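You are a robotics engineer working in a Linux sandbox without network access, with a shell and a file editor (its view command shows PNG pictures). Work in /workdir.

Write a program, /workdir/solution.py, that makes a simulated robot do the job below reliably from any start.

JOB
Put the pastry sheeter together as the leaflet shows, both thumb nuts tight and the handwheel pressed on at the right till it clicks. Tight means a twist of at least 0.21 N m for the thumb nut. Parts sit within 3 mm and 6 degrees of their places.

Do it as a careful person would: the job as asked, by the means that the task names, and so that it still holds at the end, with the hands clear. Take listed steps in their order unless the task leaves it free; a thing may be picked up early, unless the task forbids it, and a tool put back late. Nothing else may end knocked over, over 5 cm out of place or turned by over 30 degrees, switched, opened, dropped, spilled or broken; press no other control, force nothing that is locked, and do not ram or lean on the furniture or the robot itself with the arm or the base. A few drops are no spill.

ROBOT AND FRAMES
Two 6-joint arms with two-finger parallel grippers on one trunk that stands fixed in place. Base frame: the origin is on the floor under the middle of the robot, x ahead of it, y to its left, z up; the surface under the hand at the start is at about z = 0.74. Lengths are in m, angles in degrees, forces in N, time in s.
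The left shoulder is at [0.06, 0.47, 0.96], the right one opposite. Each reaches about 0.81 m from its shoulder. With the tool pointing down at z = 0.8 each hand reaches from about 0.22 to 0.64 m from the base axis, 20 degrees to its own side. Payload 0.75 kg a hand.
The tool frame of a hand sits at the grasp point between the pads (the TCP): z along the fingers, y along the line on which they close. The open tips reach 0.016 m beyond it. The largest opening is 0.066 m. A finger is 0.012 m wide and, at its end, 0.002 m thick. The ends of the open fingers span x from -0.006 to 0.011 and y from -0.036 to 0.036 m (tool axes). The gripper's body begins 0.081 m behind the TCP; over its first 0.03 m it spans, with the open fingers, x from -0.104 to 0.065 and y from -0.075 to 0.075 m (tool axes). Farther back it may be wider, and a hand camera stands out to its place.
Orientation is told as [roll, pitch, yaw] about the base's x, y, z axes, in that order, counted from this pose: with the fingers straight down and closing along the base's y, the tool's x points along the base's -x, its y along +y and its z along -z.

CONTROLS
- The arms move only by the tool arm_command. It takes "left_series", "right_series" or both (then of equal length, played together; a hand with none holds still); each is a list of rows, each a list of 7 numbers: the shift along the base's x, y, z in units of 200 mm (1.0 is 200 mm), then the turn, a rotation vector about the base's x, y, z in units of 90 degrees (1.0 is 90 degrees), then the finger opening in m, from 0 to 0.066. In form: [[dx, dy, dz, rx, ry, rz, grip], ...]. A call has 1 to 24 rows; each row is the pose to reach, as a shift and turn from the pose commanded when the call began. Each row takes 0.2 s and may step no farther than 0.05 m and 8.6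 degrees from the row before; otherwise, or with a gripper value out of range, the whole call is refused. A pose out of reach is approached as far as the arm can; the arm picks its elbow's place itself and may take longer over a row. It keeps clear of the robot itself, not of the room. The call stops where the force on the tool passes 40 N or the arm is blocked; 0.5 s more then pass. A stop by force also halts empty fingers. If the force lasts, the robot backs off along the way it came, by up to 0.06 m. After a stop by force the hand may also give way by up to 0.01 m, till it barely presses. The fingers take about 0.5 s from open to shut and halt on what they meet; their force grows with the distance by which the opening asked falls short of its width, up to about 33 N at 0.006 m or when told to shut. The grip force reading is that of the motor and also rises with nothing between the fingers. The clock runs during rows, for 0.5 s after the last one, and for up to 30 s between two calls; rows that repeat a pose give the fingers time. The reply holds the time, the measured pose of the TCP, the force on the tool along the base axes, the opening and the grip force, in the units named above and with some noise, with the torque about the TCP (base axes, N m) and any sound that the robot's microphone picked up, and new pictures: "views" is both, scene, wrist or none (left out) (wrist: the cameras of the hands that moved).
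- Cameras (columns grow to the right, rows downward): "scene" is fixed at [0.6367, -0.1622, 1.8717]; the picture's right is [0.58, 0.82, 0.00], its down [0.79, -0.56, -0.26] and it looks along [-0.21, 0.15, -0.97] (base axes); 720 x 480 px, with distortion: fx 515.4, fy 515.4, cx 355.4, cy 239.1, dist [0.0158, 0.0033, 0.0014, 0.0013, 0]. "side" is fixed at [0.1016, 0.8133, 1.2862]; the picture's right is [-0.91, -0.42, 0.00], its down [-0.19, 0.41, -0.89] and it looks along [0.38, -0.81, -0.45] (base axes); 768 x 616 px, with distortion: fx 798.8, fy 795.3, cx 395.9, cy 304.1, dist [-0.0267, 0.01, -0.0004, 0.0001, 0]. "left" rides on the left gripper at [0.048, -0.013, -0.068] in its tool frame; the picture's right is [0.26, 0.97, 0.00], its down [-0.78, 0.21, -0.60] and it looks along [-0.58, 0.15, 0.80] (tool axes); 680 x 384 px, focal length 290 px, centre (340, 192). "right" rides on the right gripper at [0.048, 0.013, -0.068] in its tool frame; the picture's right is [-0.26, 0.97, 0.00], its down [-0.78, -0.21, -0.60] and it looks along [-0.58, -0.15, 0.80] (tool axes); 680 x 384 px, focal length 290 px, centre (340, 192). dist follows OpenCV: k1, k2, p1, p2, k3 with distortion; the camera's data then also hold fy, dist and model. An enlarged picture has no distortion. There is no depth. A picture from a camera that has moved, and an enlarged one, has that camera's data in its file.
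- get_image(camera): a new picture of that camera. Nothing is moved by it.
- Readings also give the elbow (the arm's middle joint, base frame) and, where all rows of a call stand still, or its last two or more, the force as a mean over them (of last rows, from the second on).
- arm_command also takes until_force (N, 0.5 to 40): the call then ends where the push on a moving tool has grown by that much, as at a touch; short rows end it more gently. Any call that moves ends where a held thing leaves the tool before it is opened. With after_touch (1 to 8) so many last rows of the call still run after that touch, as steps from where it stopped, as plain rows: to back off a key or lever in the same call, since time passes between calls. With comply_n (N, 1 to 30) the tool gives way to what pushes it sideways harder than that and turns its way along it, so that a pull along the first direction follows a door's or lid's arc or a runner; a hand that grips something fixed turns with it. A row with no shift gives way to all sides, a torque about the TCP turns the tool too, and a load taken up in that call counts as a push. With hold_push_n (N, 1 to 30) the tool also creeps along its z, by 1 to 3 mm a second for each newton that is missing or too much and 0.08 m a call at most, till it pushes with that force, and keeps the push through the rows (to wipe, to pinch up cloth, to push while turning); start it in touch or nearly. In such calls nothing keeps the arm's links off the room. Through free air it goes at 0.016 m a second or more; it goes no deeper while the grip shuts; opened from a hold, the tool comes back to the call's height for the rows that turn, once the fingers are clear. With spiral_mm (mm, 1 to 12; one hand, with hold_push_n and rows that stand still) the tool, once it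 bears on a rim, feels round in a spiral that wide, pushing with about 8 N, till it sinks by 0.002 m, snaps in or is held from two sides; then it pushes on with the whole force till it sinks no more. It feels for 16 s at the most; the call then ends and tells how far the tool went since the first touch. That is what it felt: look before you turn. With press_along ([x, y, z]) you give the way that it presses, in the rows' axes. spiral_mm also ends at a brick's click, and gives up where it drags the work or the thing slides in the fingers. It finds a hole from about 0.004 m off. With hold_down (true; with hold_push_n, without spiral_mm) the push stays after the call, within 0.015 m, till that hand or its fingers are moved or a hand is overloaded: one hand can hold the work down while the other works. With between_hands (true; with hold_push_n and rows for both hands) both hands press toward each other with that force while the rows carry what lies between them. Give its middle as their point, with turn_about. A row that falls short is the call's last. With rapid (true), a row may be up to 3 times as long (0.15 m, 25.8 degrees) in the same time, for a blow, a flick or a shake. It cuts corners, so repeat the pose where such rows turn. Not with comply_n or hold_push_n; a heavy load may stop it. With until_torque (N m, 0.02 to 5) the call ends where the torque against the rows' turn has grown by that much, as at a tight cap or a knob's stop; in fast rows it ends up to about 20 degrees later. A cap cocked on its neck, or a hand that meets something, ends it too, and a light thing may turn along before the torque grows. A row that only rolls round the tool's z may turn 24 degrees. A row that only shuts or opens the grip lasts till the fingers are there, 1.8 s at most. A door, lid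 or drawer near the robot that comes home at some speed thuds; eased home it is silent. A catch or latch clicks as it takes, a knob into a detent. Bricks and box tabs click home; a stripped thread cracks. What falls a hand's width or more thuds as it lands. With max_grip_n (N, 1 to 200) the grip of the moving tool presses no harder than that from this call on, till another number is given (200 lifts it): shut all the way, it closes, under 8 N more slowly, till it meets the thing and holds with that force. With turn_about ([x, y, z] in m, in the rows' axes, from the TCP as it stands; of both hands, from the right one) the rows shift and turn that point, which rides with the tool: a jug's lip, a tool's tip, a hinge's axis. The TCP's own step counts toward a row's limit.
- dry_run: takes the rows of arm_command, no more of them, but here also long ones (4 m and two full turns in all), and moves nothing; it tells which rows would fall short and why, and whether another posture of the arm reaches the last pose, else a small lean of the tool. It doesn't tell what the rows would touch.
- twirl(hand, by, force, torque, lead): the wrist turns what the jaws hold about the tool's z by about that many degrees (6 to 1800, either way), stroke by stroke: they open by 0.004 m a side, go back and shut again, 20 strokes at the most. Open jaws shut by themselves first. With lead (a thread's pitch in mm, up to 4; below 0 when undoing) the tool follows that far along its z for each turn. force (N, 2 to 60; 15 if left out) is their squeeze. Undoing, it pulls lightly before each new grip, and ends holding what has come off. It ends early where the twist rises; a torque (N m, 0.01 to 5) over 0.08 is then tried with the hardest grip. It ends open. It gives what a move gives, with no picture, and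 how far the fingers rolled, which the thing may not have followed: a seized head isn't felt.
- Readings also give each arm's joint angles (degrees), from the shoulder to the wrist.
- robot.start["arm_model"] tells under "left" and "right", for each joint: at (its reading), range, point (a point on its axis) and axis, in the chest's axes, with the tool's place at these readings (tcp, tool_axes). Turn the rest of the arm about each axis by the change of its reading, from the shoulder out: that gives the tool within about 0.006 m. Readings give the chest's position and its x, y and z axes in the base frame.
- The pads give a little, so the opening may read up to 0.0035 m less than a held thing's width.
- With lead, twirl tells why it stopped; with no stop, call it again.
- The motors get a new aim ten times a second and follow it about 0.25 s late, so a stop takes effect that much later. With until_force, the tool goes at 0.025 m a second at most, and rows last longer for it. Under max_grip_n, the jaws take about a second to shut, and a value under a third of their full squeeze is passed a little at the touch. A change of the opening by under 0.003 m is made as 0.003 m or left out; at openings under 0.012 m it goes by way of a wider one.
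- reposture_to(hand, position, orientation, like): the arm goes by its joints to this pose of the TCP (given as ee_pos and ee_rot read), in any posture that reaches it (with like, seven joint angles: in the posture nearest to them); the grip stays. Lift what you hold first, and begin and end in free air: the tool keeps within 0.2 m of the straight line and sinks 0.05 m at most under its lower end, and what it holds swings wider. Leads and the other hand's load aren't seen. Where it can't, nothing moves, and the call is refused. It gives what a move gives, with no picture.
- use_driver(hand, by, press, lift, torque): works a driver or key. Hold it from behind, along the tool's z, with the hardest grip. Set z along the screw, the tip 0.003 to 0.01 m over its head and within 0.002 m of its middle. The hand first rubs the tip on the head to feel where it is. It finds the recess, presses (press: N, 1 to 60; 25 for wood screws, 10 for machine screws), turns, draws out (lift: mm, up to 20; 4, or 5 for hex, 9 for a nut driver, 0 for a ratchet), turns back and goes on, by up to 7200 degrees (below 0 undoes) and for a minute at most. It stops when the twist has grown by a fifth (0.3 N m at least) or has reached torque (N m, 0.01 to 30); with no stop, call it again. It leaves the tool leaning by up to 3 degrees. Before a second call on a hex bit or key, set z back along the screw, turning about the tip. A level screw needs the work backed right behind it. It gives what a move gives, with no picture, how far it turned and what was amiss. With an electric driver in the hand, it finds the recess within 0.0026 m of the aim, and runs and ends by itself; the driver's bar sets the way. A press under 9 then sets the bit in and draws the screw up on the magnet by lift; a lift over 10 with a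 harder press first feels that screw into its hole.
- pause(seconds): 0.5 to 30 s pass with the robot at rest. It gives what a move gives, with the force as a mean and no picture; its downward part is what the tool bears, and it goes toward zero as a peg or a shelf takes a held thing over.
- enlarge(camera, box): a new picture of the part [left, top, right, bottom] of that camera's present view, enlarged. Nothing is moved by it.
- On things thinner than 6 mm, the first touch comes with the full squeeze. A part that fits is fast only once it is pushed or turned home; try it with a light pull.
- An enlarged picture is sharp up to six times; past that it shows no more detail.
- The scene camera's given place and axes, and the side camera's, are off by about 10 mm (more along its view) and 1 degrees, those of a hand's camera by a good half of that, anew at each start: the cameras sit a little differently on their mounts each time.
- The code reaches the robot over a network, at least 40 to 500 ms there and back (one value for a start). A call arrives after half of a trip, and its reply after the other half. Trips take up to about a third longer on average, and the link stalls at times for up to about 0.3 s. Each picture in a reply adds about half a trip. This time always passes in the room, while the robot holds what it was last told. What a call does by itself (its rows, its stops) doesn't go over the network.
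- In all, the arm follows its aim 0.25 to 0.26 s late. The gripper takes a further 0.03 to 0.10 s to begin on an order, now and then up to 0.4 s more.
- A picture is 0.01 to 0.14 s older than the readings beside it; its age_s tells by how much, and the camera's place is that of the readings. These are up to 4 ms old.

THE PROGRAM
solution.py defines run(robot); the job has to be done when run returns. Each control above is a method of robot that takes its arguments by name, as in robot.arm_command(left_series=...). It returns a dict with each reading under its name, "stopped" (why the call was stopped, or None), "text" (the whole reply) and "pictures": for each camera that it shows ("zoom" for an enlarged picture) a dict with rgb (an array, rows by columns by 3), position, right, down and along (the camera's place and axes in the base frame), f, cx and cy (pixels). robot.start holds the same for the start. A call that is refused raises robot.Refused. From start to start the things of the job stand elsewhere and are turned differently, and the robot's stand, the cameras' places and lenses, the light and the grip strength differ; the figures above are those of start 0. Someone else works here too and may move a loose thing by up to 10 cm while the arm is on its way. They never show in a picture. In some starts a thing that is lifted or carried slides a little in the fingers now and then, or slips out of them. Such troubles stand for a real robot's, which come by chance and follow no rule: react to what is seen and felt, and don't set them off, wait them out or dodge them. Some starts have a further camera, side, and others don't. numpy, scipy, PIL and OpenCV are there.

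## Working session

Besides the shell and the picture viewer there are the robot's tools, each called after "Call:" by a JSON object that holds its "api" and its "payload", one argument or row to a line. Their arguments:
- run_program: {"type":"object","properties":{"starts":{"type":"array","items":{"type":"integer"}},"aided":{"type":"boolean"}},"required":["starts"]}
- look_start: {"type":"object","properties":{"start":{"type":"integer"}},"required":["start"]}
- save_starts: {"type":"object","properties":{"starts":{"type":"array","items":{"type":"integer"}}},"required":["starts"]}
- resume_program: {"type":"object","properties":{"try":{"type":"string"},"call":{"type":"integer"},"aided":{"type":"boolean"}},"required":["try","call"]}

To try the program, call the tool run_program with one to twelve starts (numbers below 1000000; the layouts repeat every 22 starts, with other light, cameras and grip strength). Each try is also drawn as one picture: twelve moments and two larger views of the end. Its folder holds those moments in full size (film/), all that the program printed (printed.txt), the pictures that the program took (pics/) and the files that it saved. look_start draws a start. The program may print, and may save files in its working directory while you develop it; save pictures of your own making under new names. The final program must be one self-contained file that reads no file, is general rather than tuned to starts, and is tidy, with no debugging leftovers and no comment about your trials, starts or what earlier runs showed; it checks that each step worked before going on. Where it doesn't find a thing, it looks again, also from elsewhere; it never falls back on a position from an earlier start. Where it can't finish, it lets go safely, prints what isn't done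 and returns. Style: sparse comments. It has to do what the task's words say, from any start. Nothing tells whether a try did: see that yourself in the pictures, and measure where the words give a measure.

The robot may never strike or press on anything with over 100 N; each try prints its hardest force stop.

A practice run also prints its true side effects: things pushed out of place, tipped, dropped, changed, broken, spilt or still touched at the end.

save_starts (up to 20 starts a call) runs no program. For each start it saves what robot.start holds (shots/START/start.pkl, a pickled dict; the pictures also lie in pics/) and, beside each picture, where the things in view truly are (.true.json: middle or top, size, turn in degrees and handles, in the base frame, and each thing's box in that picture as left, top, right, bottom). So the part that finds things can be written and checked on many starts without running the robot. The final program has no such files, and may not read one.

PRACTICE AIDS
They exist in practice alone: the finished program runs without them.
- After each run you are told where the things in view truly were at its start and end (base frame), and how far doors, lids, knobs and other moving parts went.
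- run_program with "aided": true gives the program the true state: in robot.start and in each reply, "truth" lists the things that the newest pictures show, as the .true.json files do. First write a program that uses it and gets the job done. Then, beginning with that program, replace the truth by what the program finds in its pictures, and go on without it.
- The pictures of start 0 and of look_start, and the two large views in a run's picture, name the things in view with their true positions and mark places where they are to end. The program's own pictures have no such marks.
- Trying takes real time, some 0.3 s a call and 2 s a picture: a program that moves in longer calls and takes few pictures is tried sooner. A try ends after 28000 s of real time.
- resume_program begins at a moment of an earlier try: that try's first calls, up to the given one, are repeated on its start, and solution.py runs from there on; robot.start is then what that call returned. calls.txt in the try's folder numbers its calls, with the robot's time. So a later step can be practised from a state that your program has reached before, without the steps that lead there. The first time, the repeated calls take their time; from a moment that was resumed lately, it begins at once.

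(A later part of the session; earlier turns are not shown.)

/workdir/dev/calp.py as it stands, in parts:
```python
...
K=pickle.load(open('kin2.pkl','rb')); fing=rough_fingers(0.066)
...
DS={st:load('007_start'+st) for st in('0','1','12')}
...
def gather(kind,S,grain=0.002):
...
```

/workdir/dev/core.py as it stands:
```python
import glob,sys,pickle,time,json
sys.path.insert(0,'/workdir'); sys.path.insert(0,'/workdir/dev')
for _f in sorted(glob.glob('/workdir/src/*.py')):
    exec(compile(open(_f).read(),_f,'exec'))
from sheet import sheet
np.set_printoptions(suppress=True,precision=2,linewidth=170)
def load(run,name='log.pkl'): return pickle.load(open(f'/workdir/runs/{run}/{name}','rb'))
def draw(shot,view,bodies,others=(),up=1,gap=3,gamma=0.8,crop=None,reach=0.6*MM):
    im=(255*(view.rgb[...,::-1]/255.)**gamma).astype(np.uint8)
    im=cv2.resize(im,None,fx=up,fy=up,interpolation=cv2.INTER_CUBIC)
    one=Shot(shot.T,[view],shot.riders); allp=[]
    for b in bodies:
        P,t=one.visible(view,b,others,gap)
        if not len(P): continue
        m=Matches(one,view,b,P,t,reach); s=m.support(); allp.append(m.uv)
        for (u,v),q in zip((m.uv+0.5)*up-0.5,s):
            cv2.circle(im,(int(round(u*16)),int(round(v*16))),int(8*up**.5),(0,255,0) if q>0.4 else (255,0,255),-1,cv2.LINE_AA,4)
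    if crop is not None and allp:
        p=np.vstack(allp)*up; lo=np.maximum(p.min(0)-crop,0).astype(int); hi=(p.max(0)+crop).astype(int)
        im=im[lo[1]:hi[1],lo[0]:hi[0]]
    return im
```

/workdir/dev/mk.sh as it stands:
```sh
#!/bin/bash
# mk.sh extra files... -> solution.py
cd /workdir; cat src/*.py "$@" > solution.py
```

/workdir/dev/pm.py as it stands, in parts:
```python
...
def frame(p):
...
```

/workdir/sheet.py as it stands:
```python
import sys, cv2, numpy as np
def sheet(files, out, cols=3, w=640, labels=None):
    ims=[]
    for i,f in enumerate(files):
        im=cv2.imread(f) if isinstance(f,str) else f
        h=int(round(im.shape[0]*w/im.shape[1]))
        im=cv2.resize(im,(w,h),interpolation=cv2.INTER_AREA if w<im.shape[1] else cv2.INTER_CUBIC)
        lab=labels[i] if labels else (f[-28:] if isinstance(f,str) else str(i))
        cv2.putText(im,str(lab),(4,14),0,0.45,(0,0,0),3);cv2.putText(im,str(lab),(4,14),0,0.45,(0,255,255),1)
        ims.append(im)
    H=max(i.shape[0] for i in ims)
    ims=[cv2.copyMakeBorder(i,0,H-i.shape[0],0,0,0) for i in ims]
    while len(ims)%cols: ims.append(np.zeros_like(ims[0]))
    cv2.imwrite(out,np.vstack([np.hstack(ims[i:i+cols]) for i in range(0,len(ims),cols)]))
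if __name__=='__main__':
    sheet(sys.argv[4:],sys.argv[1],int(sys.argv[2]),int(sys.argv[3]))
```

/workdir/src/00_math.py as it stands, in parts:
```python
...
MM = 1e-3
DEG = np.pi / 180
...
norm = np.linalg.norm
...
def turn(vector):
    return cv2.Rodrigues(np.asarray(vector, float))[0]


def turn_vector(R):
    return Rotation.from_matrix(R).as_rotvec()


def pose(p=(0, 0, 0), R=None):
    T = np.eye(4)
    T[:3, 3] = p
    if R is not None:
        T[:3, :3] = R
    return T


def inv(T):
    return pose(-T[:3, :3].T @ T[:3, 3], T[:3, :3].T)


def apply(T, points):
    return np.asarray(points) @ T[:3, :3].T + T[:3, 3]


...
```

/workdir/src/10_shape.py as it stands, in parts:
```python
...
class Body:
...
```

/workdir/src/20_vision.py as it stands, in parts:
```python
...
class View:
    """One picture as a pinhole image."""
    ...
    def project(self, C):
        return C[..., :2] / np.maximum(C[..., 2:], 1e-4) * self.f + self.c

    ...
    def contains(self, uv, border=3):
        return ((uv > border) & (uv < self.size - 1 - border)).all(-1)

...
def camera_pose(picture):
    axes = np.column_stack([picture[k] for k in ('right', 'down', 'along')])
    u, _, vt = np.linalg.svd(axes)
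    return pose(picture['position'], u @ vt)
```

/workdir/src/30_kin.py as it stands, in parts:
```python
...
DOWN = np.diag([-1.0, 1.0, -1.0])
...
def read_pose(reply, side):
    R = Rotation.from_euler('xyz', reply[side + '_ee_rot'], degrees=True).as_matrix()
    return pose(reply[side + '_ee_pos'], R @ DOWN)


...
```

View /workdir/v/b.png

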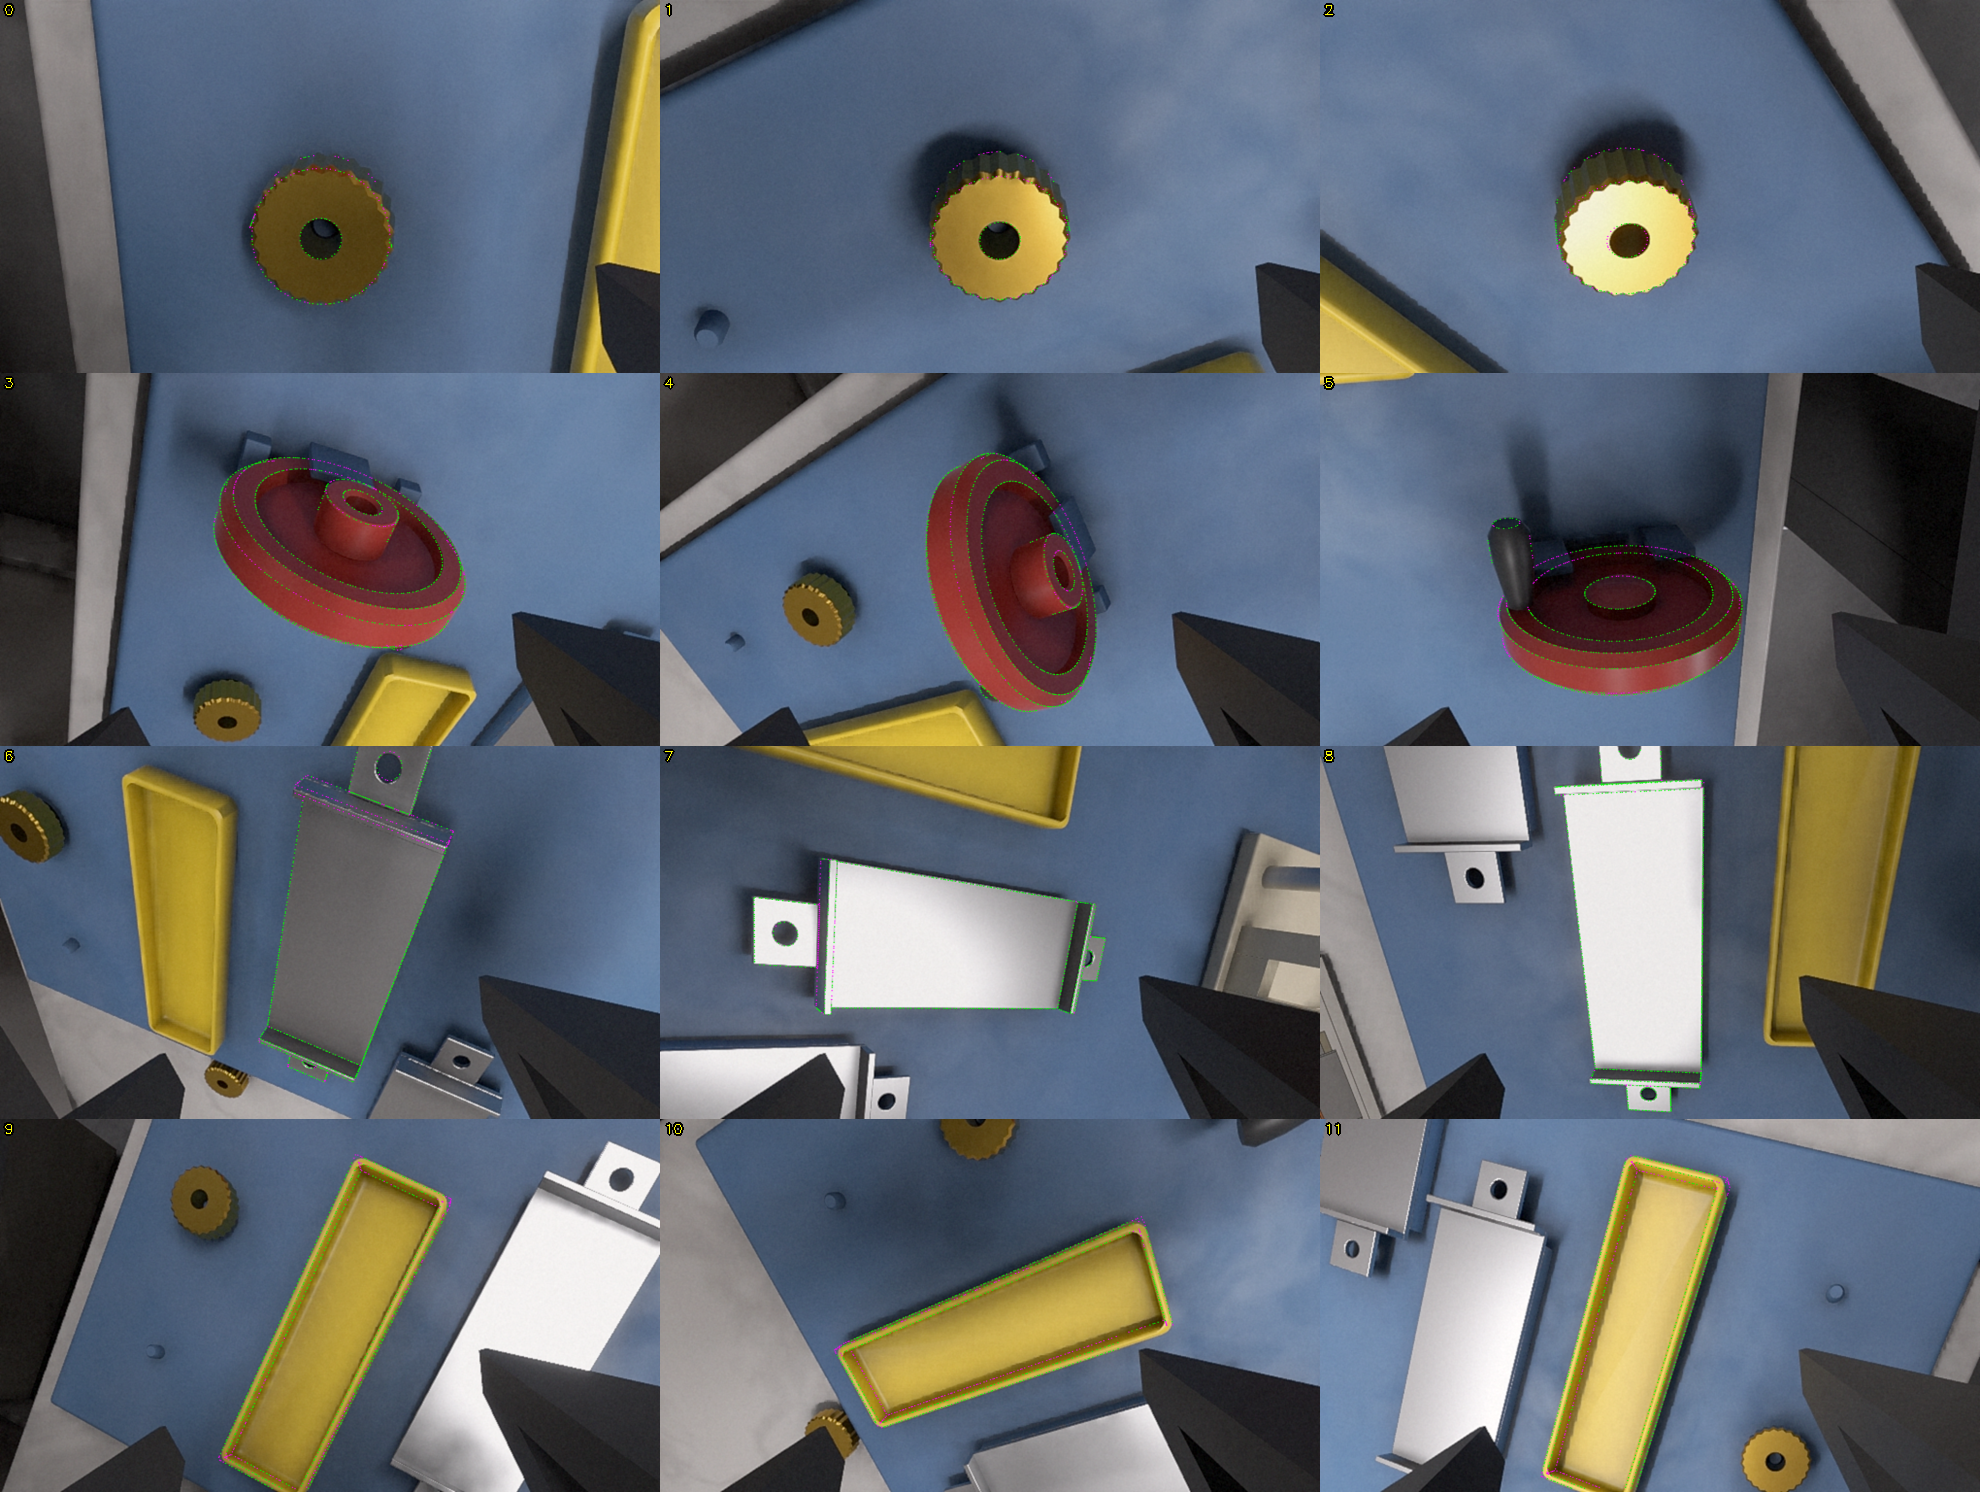

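View /workdir/v/a.png

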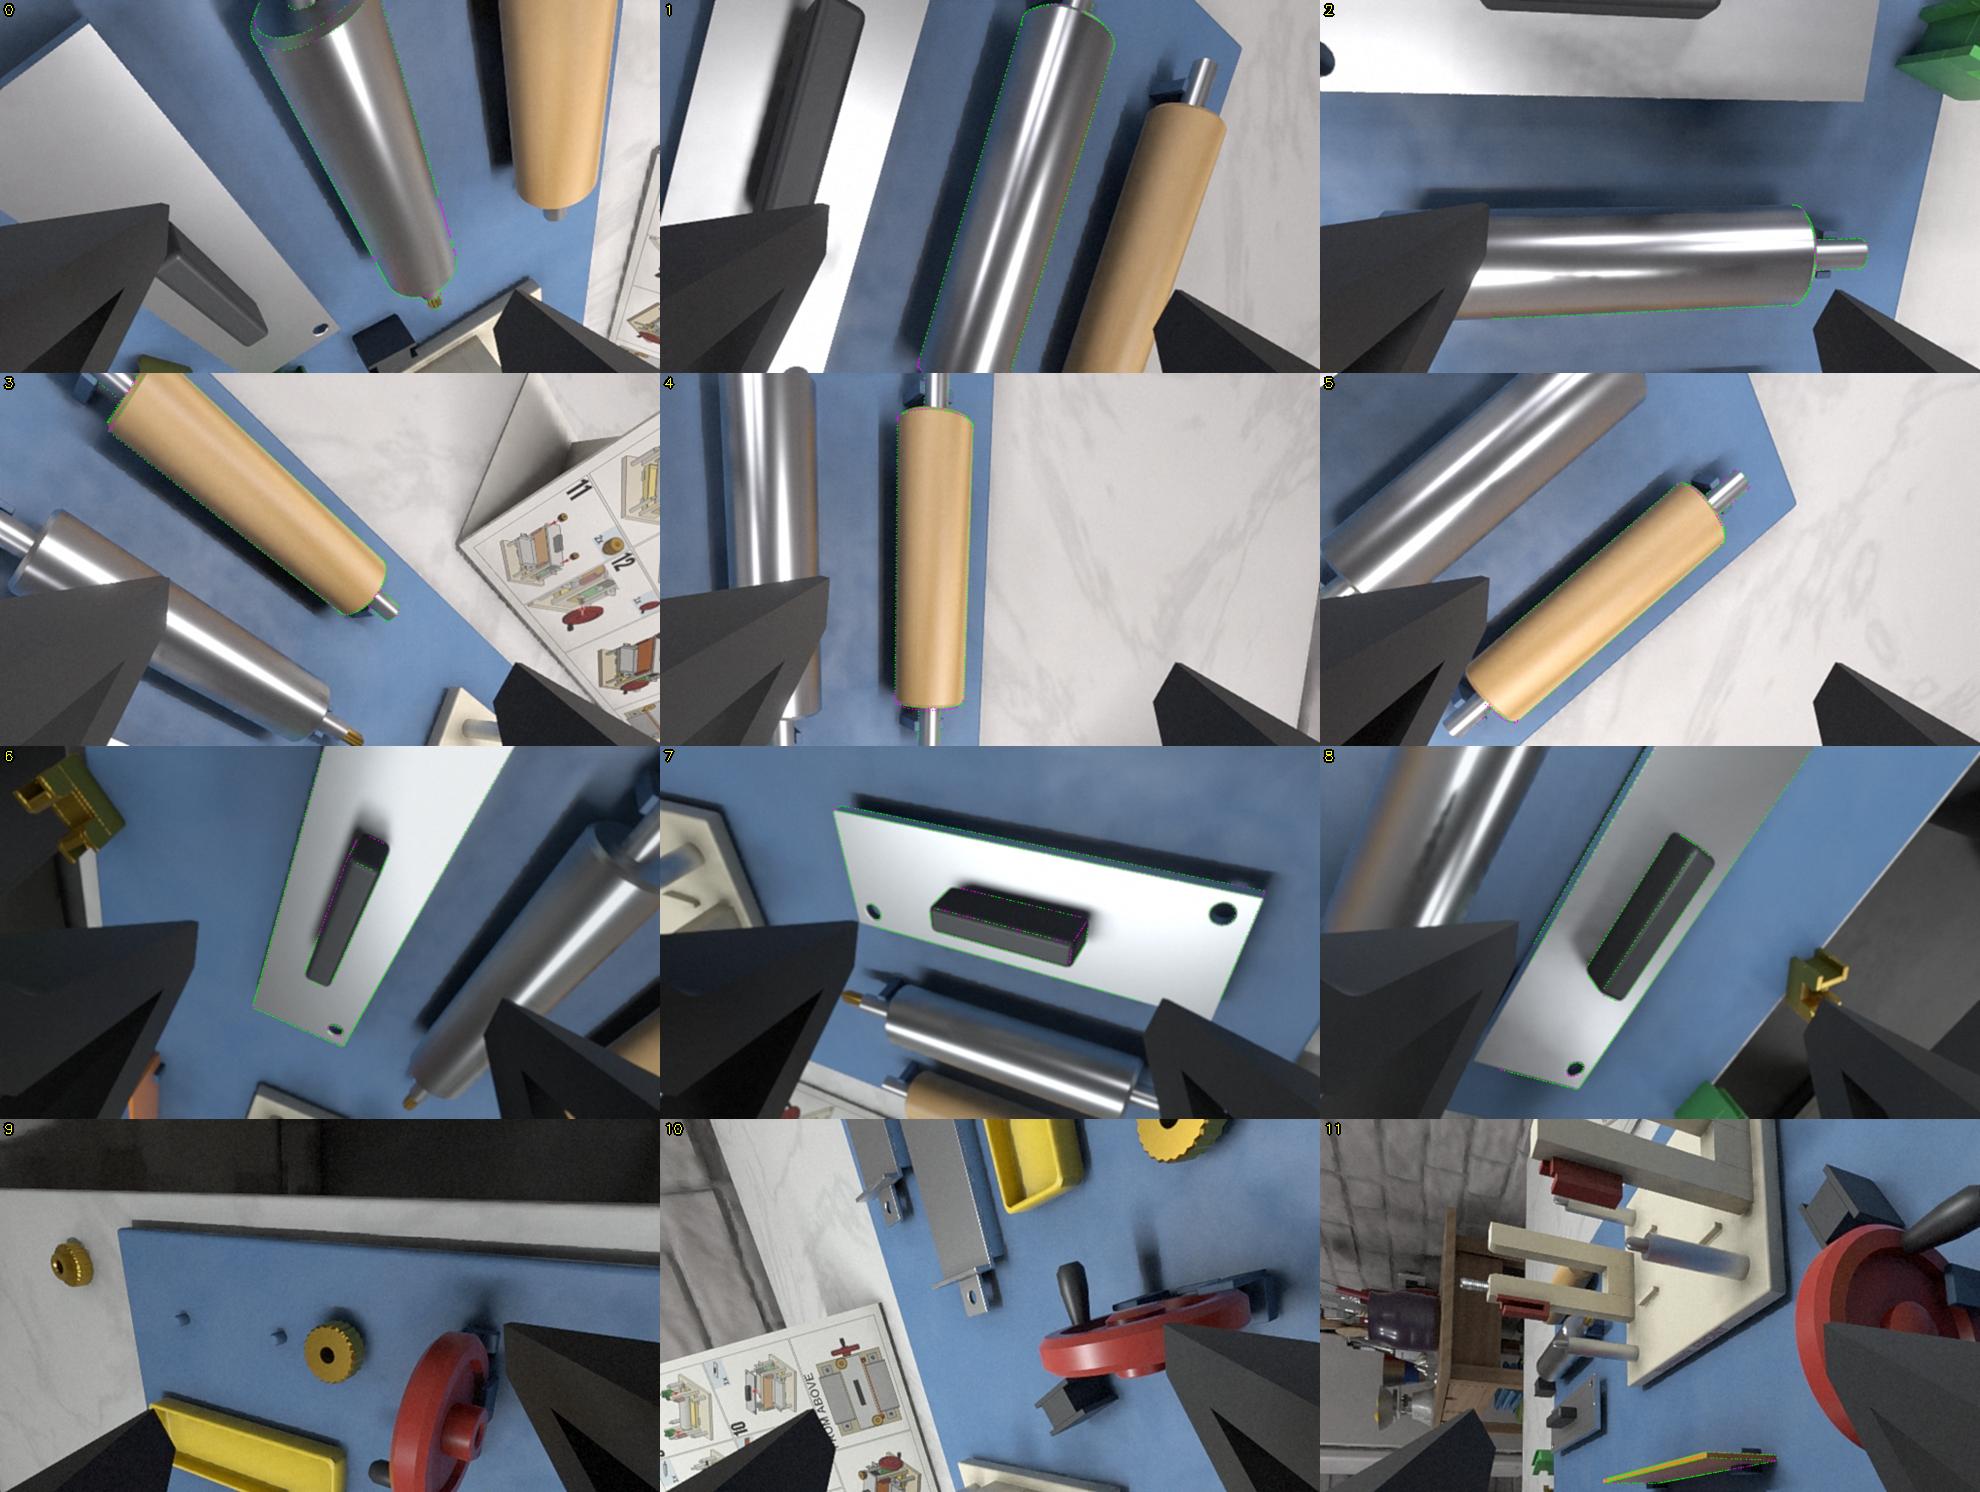

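```bash
cd /workdir/dev && cat > z1.py <<'E'
from calp import *
def crop(st,i,box,k=1,g=0.6):
    im=DS[st]['log'][i]['pics'][k]['rgb'][...,::-1]; x0,y0,x1,y1=box; im=im[y0:y1,x0:x1]/255.
    return (255*(im/im.max())**g).astype(np.uint8)
ims=[crop('0',29,(350,60,570,200)),crop('1',31,(290,10,470,125)),crop('1',30,(250,110,490,290)),crop('1',72,(290,260,480,384)),crop('1',27,(190,70,420,230))]
F=Body(frame(P['frame']),pose())
c=[]
for st in('0','12'):
  for i,e in enumerate(DS[st]['log']):
    if e['tag']=='frame':
        T=K[st,e['side']]['cams'][i]; v=View(e['pics'][1])
        for y in(85,-85):
            C=apply(inv(T),np.array([0,y,130])*MM); uv=v.project(C)
            if v.contains(uv,60): c.append((v.f/C[2],st,i,uv))
c.sort(key=lambda x:-x[0])
for s,st,i,uv in c[:4]:
    u,v=uv.astype(int); ims.append(crop(st,i,(max(u-110,0),max(v-70,0),u+110,v+70),g=1.2))
sheet(ims,'../v/a.png',3,560)
E
python3 z1.py
```

```text
(no output)
```

View /workdir/v/a.png

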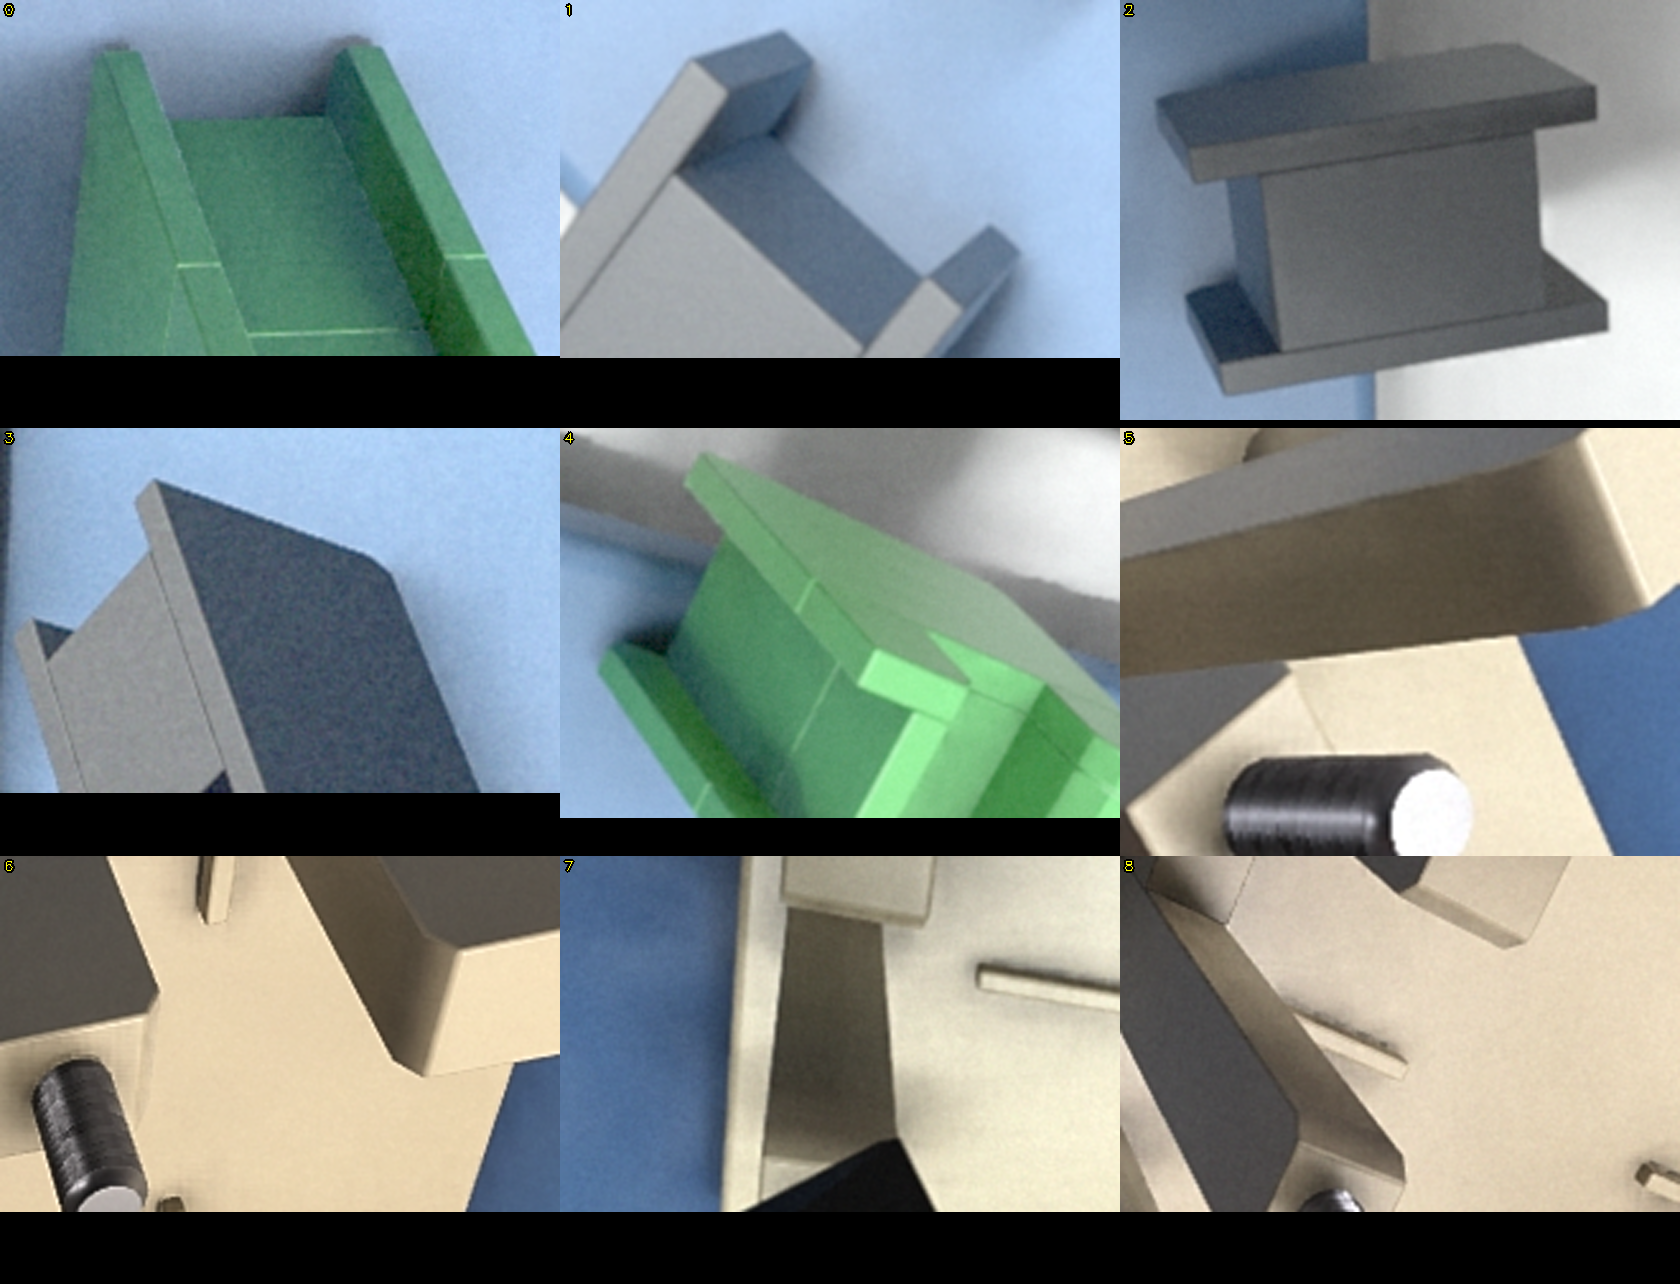

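```bash
cd /workdir/dev
cat fing2.py; python3 - <<'E'
from core import *
D=load('008_start0'); print(D.keys())
for k,v in D.items():
    if isinstance(v,list): print(k,len(v),{a:(type(b).__name__) for a,b in v[0].items()})
E
ls ../runs/008_start0/pics | head -40
```

```text
from kin2 import *
K=pickle.load(open('kin2.pkl','rb')); D=load('008_start0'); cal={}
for s in('left','right'):
    cal[s]=Calibration(Chain(D['start'],s),inv(W['006_start0']),mount_of(D['start'],s)); cal[s]._use(K['0',s]['x'])
def tool(e,s):
    c=cal[s]; q=np.array(e['reply'][s+'_joint angles'])[JOINTS]*DEG; return c.tool(c.chain.solve(read_pose(e['reply'],s),q))
if __name__=='__main__':
  ims=[]
  for k,plane,y0 in((0,0,-33),(1,1,0),(2,1,0)):
    e=D['log'][k]; C=tool(e['R'],'right')@cal['right'].mount; T=tool(e['L'],'left'); print(apply(inv(T),C[:3,3])*1000)
    V=View(e['pics'][0]); 
    a=np.arange(-120,120,0.4); z=np.arange(-200,30,0.4); A,Zz=np.meshgrid(a,z)
    Pt=np.stack([A,A*0+y0,Zz] if plane==0 else [A*0+y0,A,Zz],-1)*MM
    uv=V.project(apply(inv(C)@T,Pt)).astype(np.float32)
    im=cv2.remap(V.rgb[...,::-1],uv,None,cv2.INTER_CUBIC); im=(255*(im/255)**0.5).astype(np.uint8)
    for v in range(-200,30,20):
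        r=int((v+200)/0.4); cv2.line(im,(0,r),(600,r),(0,255,0),1); cv2.putText(im,str(v),(0,r-2),0,0.4,(0,0,255))
    for v in range(-120,120,20):
        r=int((v+120)/0.4); cv2.line(im,(r,0),(r,600),(0,255,0),1); cv2.putText(im,str(v),(r,10),0,0.4,(0,0,255))
    ims.append(im)
  sheet(ims,'../v/a.png',3,660)
  p=None
  for i,e in enumerate(D['fine']):
    d=offset(read_pose(e['reply'],'left'),D['fine'][0]['cmd']); c=offset(e['cmd'],D['fine'][0]['cmd'])
    ax=min(i//10,5); k=1000 if ax<3 else 1/DEG
    print(f"{c[ax]*k:.1f}>{d[ax]*k:.1f}",end=' ' if i%10<9 else f'  {d[:3]*1000} {d[3:]/DEG}\n')
dict_keys(['log', 'fine', 'start'])
log 5 {'L': 'dict', 'R': 'dict', 'pics': 'list', 'own': 'dict'}
fine 61 {'side': 'str', 'cmd': 'ndarray', 'reply': 'dict'}
000_left.json
000_left.png
000_right.json
000_right.png
000_scene.json
000_scene.png
000_side.json
000_side.png
005_zoom.json
005_zoom.png
006_zoom.json
006_zoom.png
007_left.json
007_left.png
009_zoom.json
009_zoom.png
010_zoom.json
010_zoom.png
011_left.json
011_left.png
014_zoom.json
014_zoom.png
015_zoom.json
015_zoom.png
016_left.json
016_left.png
020_zoom.json
020_zoom.png
021_zoom.json
021_zoom.png
022_left.json
022_left.png
025_zoom.json
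025_zoom.png
026_zoom.json
026_zoom.png
027_left.json
027_left.png
```

```bash
cd /workdir && cat > dev/x_fi.py <<'E'
import pickle
def run(robot):
    st=robot.start; C=camera_pose(st['pictures']['side']); out=[]
    robot.arm_command(left_series=[[0,0,0,0,0,0,0.021]]*3)
    for a in(0,45,90,135,180,-90,-45):
        z=C[:3,1]; x=turn(z*a*DEG)@C[:3,2]; R=np.column_stack([x,np.cross(z,x),z]); p=apply(C,[0,0.04,0.6])
        e=Rotation.from_matrix(R@DOWN).as_euler('xyz',degrees=True)
        try: r=robot.reposture_to(hand='left',position=[float(v) for v in p],orientation=[float(v) for v in e])
        except Exception as x: print(a,x); continue
        r=robot.pause(seconds=0.5); V=View(st['pictures']['side']); pics=[]
        for dz,zm in((-0.035,4),(-0.07,2)):
            u,v=V.project(apply(inv(C)@read_pose(r,'left'),[0,0,dz])); w,h=384/zm,308/zm
            pics.append(robot.enlarge(camera='side',box=[int(u-w),int(v-h),int(u+w),int(v+h)])['pictures']['zoom'])
        out.append(dict(a=a,reply={k:v for k,v in r.items() if k!='pictures'},pics=pics,own=robot.get_image(camera='left')['pictures']['left']))
    pickle.dump(dict(out=out,start=dict(st)),open('log.pkl','wb'))
E
dev/mk.sh dev/x_fi.py
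```

```text
(no output)
```

Call:
{"api": "run_program", "payload": {
  "starts": [0]
}}

```text
start 0: the program ran to its end; ended at 22 s after 36 calls; force stops 0; side effects: none; picture: runs/012_start0/film.png
truly, at the start (base frame, m): flour pan middle [0.354, -0.331, 0.763], turned -101.0 degrees; lower bearing middle [0.407, 0.236, 0.768], turned -177.0 degrees; lower bearing middle [0.351, 0.204, 0.768], turned -1.0 degrees; gap block middle [0.431, 0.154, 0.775], turned 113.0 degrees; gap block middle [0.521, 0.404, 0.775], turned -32.0 degrees; top block middle [0.498, 0.126, 0.768], turned -110.0 degrees; top block middle [0.426, 0.355, 0.768], turned 93.0 degrees; steel roller middle [0.563, 0.251, 0.777], turned -11.0 degrees; wooden roller middle [0.643, 0.243, 0.777], turned -11.0 degrees; dough table middle [0.439, -0.317, 0.766], turned -101.0 degrees; dough table middle [0.487, -0.439, 0.766], turned -102.0 degrees; finger guard middle [0.331, 0.011, 0.777], turned -101.0 degrees; bridge plate middle [0.482, 0.276, 0.777], turned -101.0 degrees; thumb nut middle [0.282, -0.286, 0.764], turned -101.0 degrees; thumb nut middle [0.354, -0.45, 0.749], turned 172.0 degrees; handwheel middle [0.314, -0.188, 0.793], turned -11.0 degrees
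truly, at the end (base frame, m): flour pan middle [0.354, -0.331, 0.763], turned -101.0 degrees; lower bearing middle [0.407, 0.236, 0.768], turned -177.0 degrees; lower bearing middle [0.351, 0.204, 0.768], turned -1.0 degrees; gap block middle [0.431, 0.154, 0.775], turned 113.0 degrees; gap block middle [0.521, 0.404, 0.775], turned -32.0 degrees; top block middle [0.498, 0.126, 0.768], turned -110.0 degrees; top block middle [0.426, 0.355, 0.768], turned 93.0 degrees; steel roller middle [0.563, 0.251, 0.777], turned -11.0 degrees; wooden roller middle [0.643, 0.243, 0.777], turned -11.0 degrees; dough table middle [0.439, -0.317, 0.766], turned -101.0 degrees; dough table middle [0.487, -0.439, 0.766], turned -102.0 degrees; finger guard middle [0.331, 0.011, 0.777], turned -101.0 degrees; bridge plate middle [0.482, 0.276, 0.777], turned -101.0 degrees; thumb nut middle [0.282, -0.286, 0.764], turned -101.0 degrees; thumb nut middle [0.354, -0.45, 0.749], turned 172.0 degrees; handwheel middle [0.314, -0.188, 0.793], turned -11.0 degrees
```

```bash
cd /workdir/dev && cat > fi3.py <<'E'
from core import *
D=load('012_start0'); ims=[]
for k in(0,1):
  for e in D['out'][:6]:
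    if k and e['a'] not in(0,90,-90,180): continue
    im=e['pics'][k]['rgb'][...,::-1]; ims.append((255*(im/255)**0.55).astype(np.uint8))
print([e['a'] for e in D['out']])
sheet(ims[:9],'../v/a.png',3,640)
E
python3 fi3.py
```

```text
[0, 45, 90, 135, 180, -90, -45]
```

View /workdir/v/a.png

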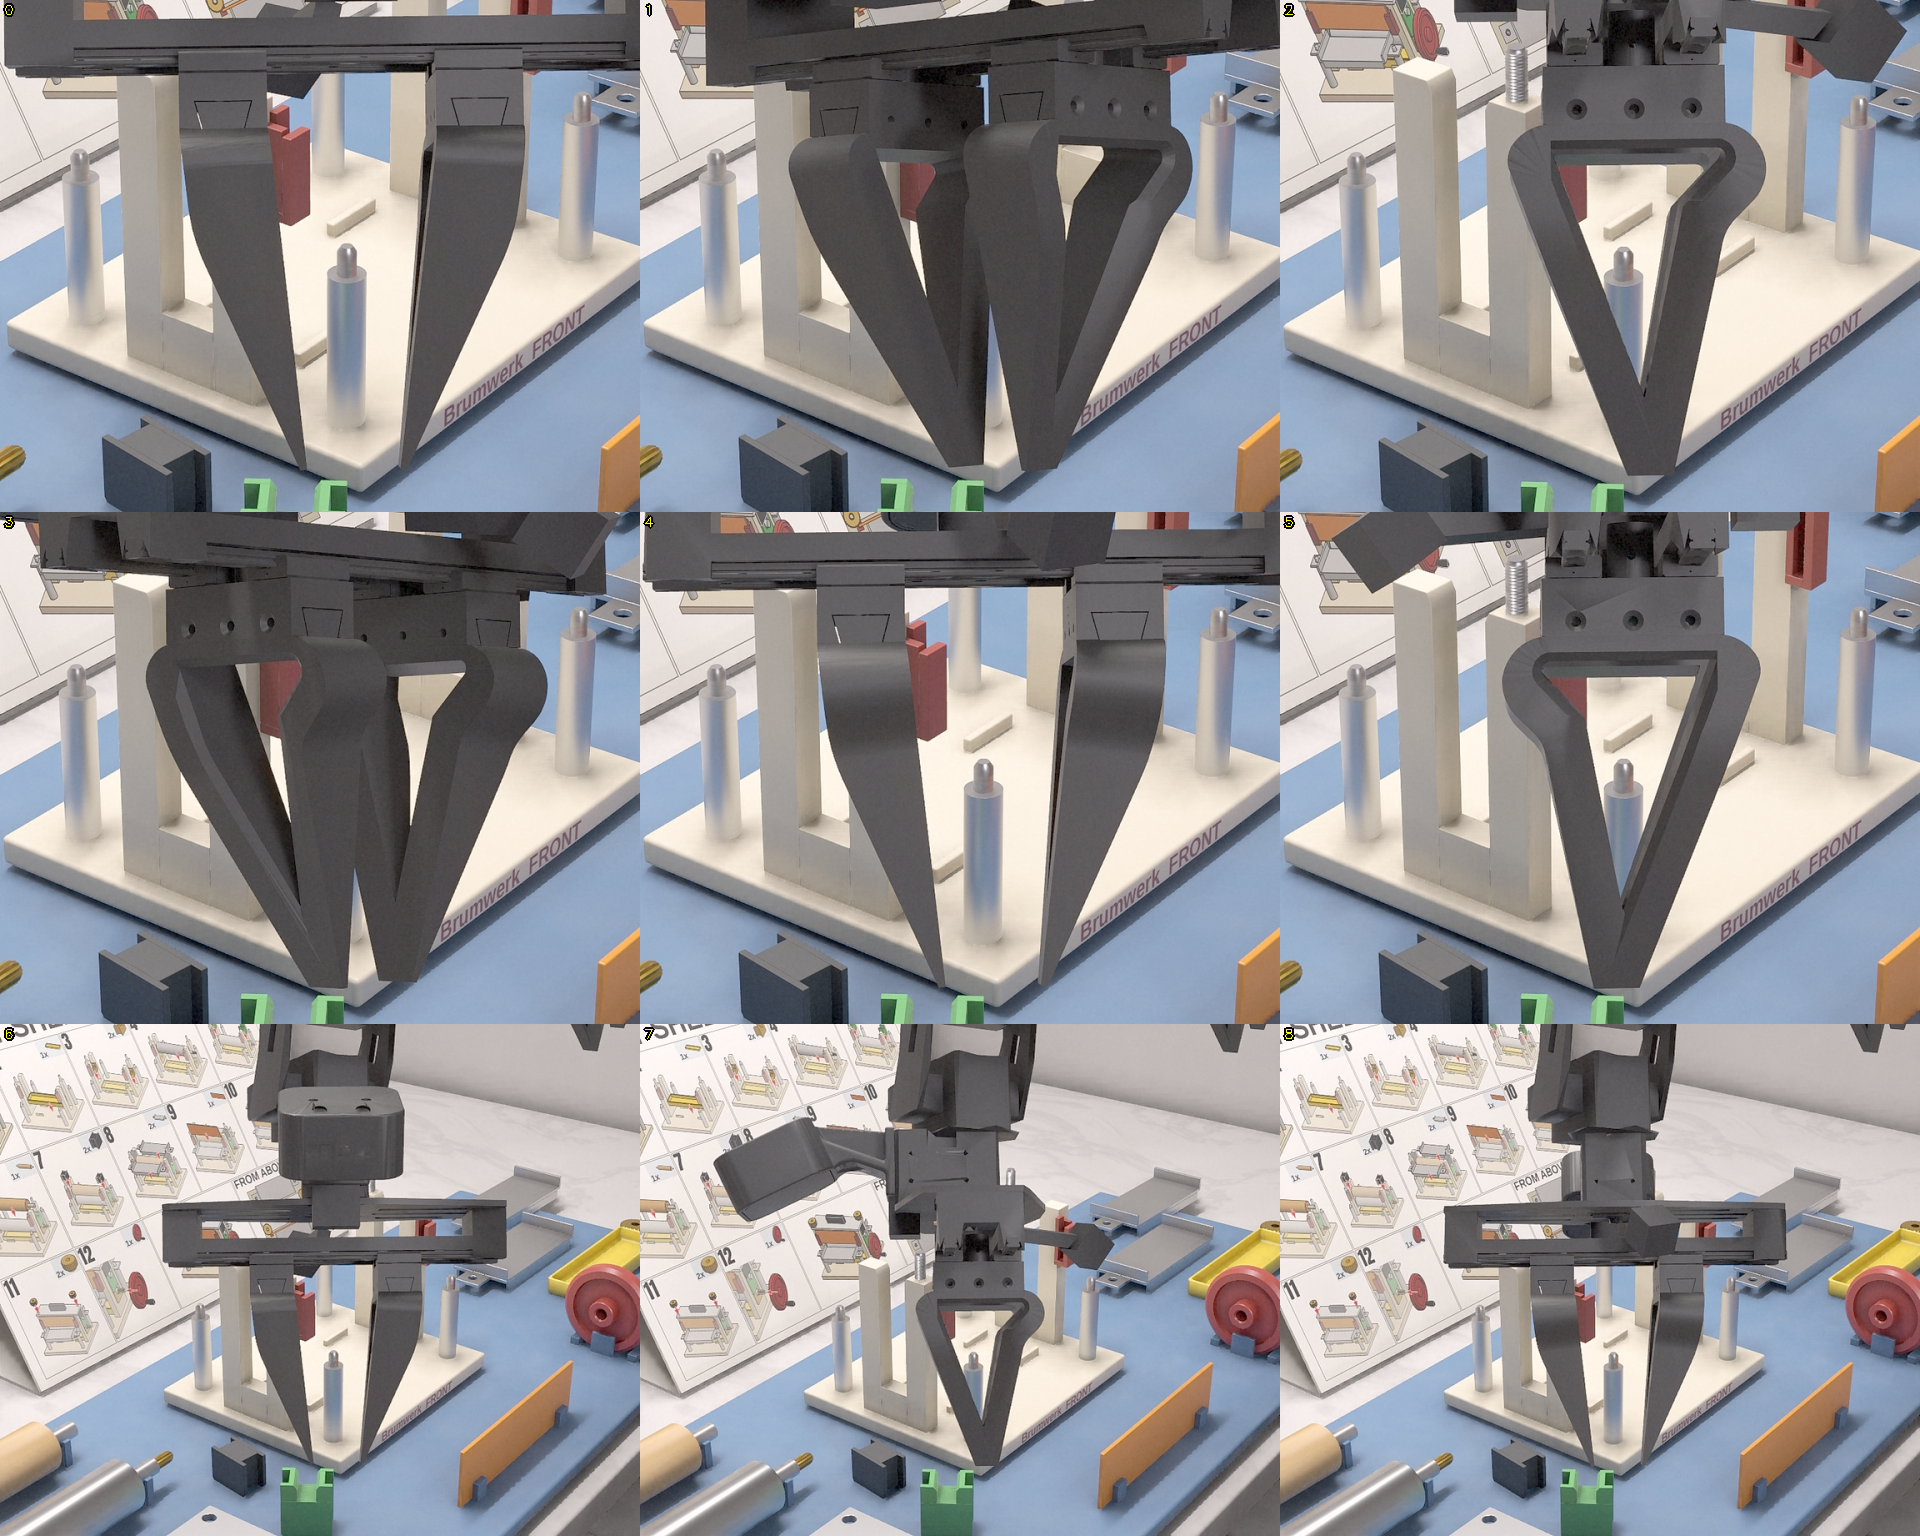

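```bash
cd /workdir/dev
cat > tray.py <<'E'
from calp import *
A=pickle.load(open('p_all.pkl','rb'))
for kind in('guard','steel','wood','bridge','wheel'):
    S=B[kind](NS(A[kind]))
    import io,contextlib
    with contextlib.redirect_stdout(io.StringIO()): obs=gather(kind,S)
    for sh,b,_ in obs: print(kind,b.T[:3,3]*1000+[0,0,3],turn_vector(b.T[:3,:3])/DEG)
ims=[]
for st in('0','12'):
    D=DS[st]; acc=np.zeros((700,1200,3),np.float32); best=np.zeros((700,1200),np.float32)
    xs,ys=np.meshgrid(400-np.arange(700),600-np.arange(1200),indexing='ij'); G=np.stack([xs,ys,xs*0-3],-1)*MM
    for i,e in enumerate(D['log']):
        T=K[st,e['side']]['cams'][i]; v=View(e['pics'][0]); C=apply(inv(T),G); uv=v.project(C).astype(np.float32)
        w=(T[2,3]/norm(C,axis=-1))**3*v.contains(uv)*(uv[...,1]<110)*(C[...,2]>0)
        m=w>best; acc[m]=cv2.remap(v.rgb[...,::-1],uv,None,cv2.INTER_LINEAR)[m]; best[m]=w[m]
    im=acc.astype(np.uint8)
    for x in range(-300,400,100): cv2.line(im,(0,400-x),(1200,400-x),(0,255,0)); cv2.putText(im,str(x),(0,398-x),0,0.45,(0,0,255))
    for y in range(-500,600,100): cv2.line(im,(600-y,0),(600-y,700),(0,255,0)); cv2.putText(im,str(y),(602-y,12),0,0.45,(0,0,255))
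    ims.append(im)
cv2.imwrite('../v/a.png',np.vstack(ims))
E
OMP_NUM_THREADS=1 python3 tray.py
```

```text
guard [-169.66    1.39    0.46] [  0.16   0.18 179.91]
guard [-169.53    0.18   -0.85] [  -0.42    0.42 -179.88]
steel [  9.07 290.33  22.65] [-0.16 -0.05 -0.07]
steel [  9.78 289.98  23.43] [-0.09  0.97 -0.01]
steel [ 10.05 289.84  22.6 ] [ 0.04 -0.64  0.08]
wood [ 88.65 289.65  23.85] [ 0.7  -0.01  0.35]
wood [ 89.97 290.25  22.13] [ 0.13  1.32 -0.02]
wood [ 89.93 289.69  22.39] [ 0.   -0.28  0.04]
bridge [-74.16 290.41   8.78] [   0.72    0.27 -179.95]
bridge [-74.5  290.08   8.84] [   1.23    0.01 -179.96]
wheel [-147.45 -190.27   37.72] [ 0.02  0.4  -0.29]
wheel [-147.61 -189.73   38.85] [ 0.14 -0.1   0.24]
wheel [-147.72 -190.41   38.14] [-0.06  0.05 -0.03]
```

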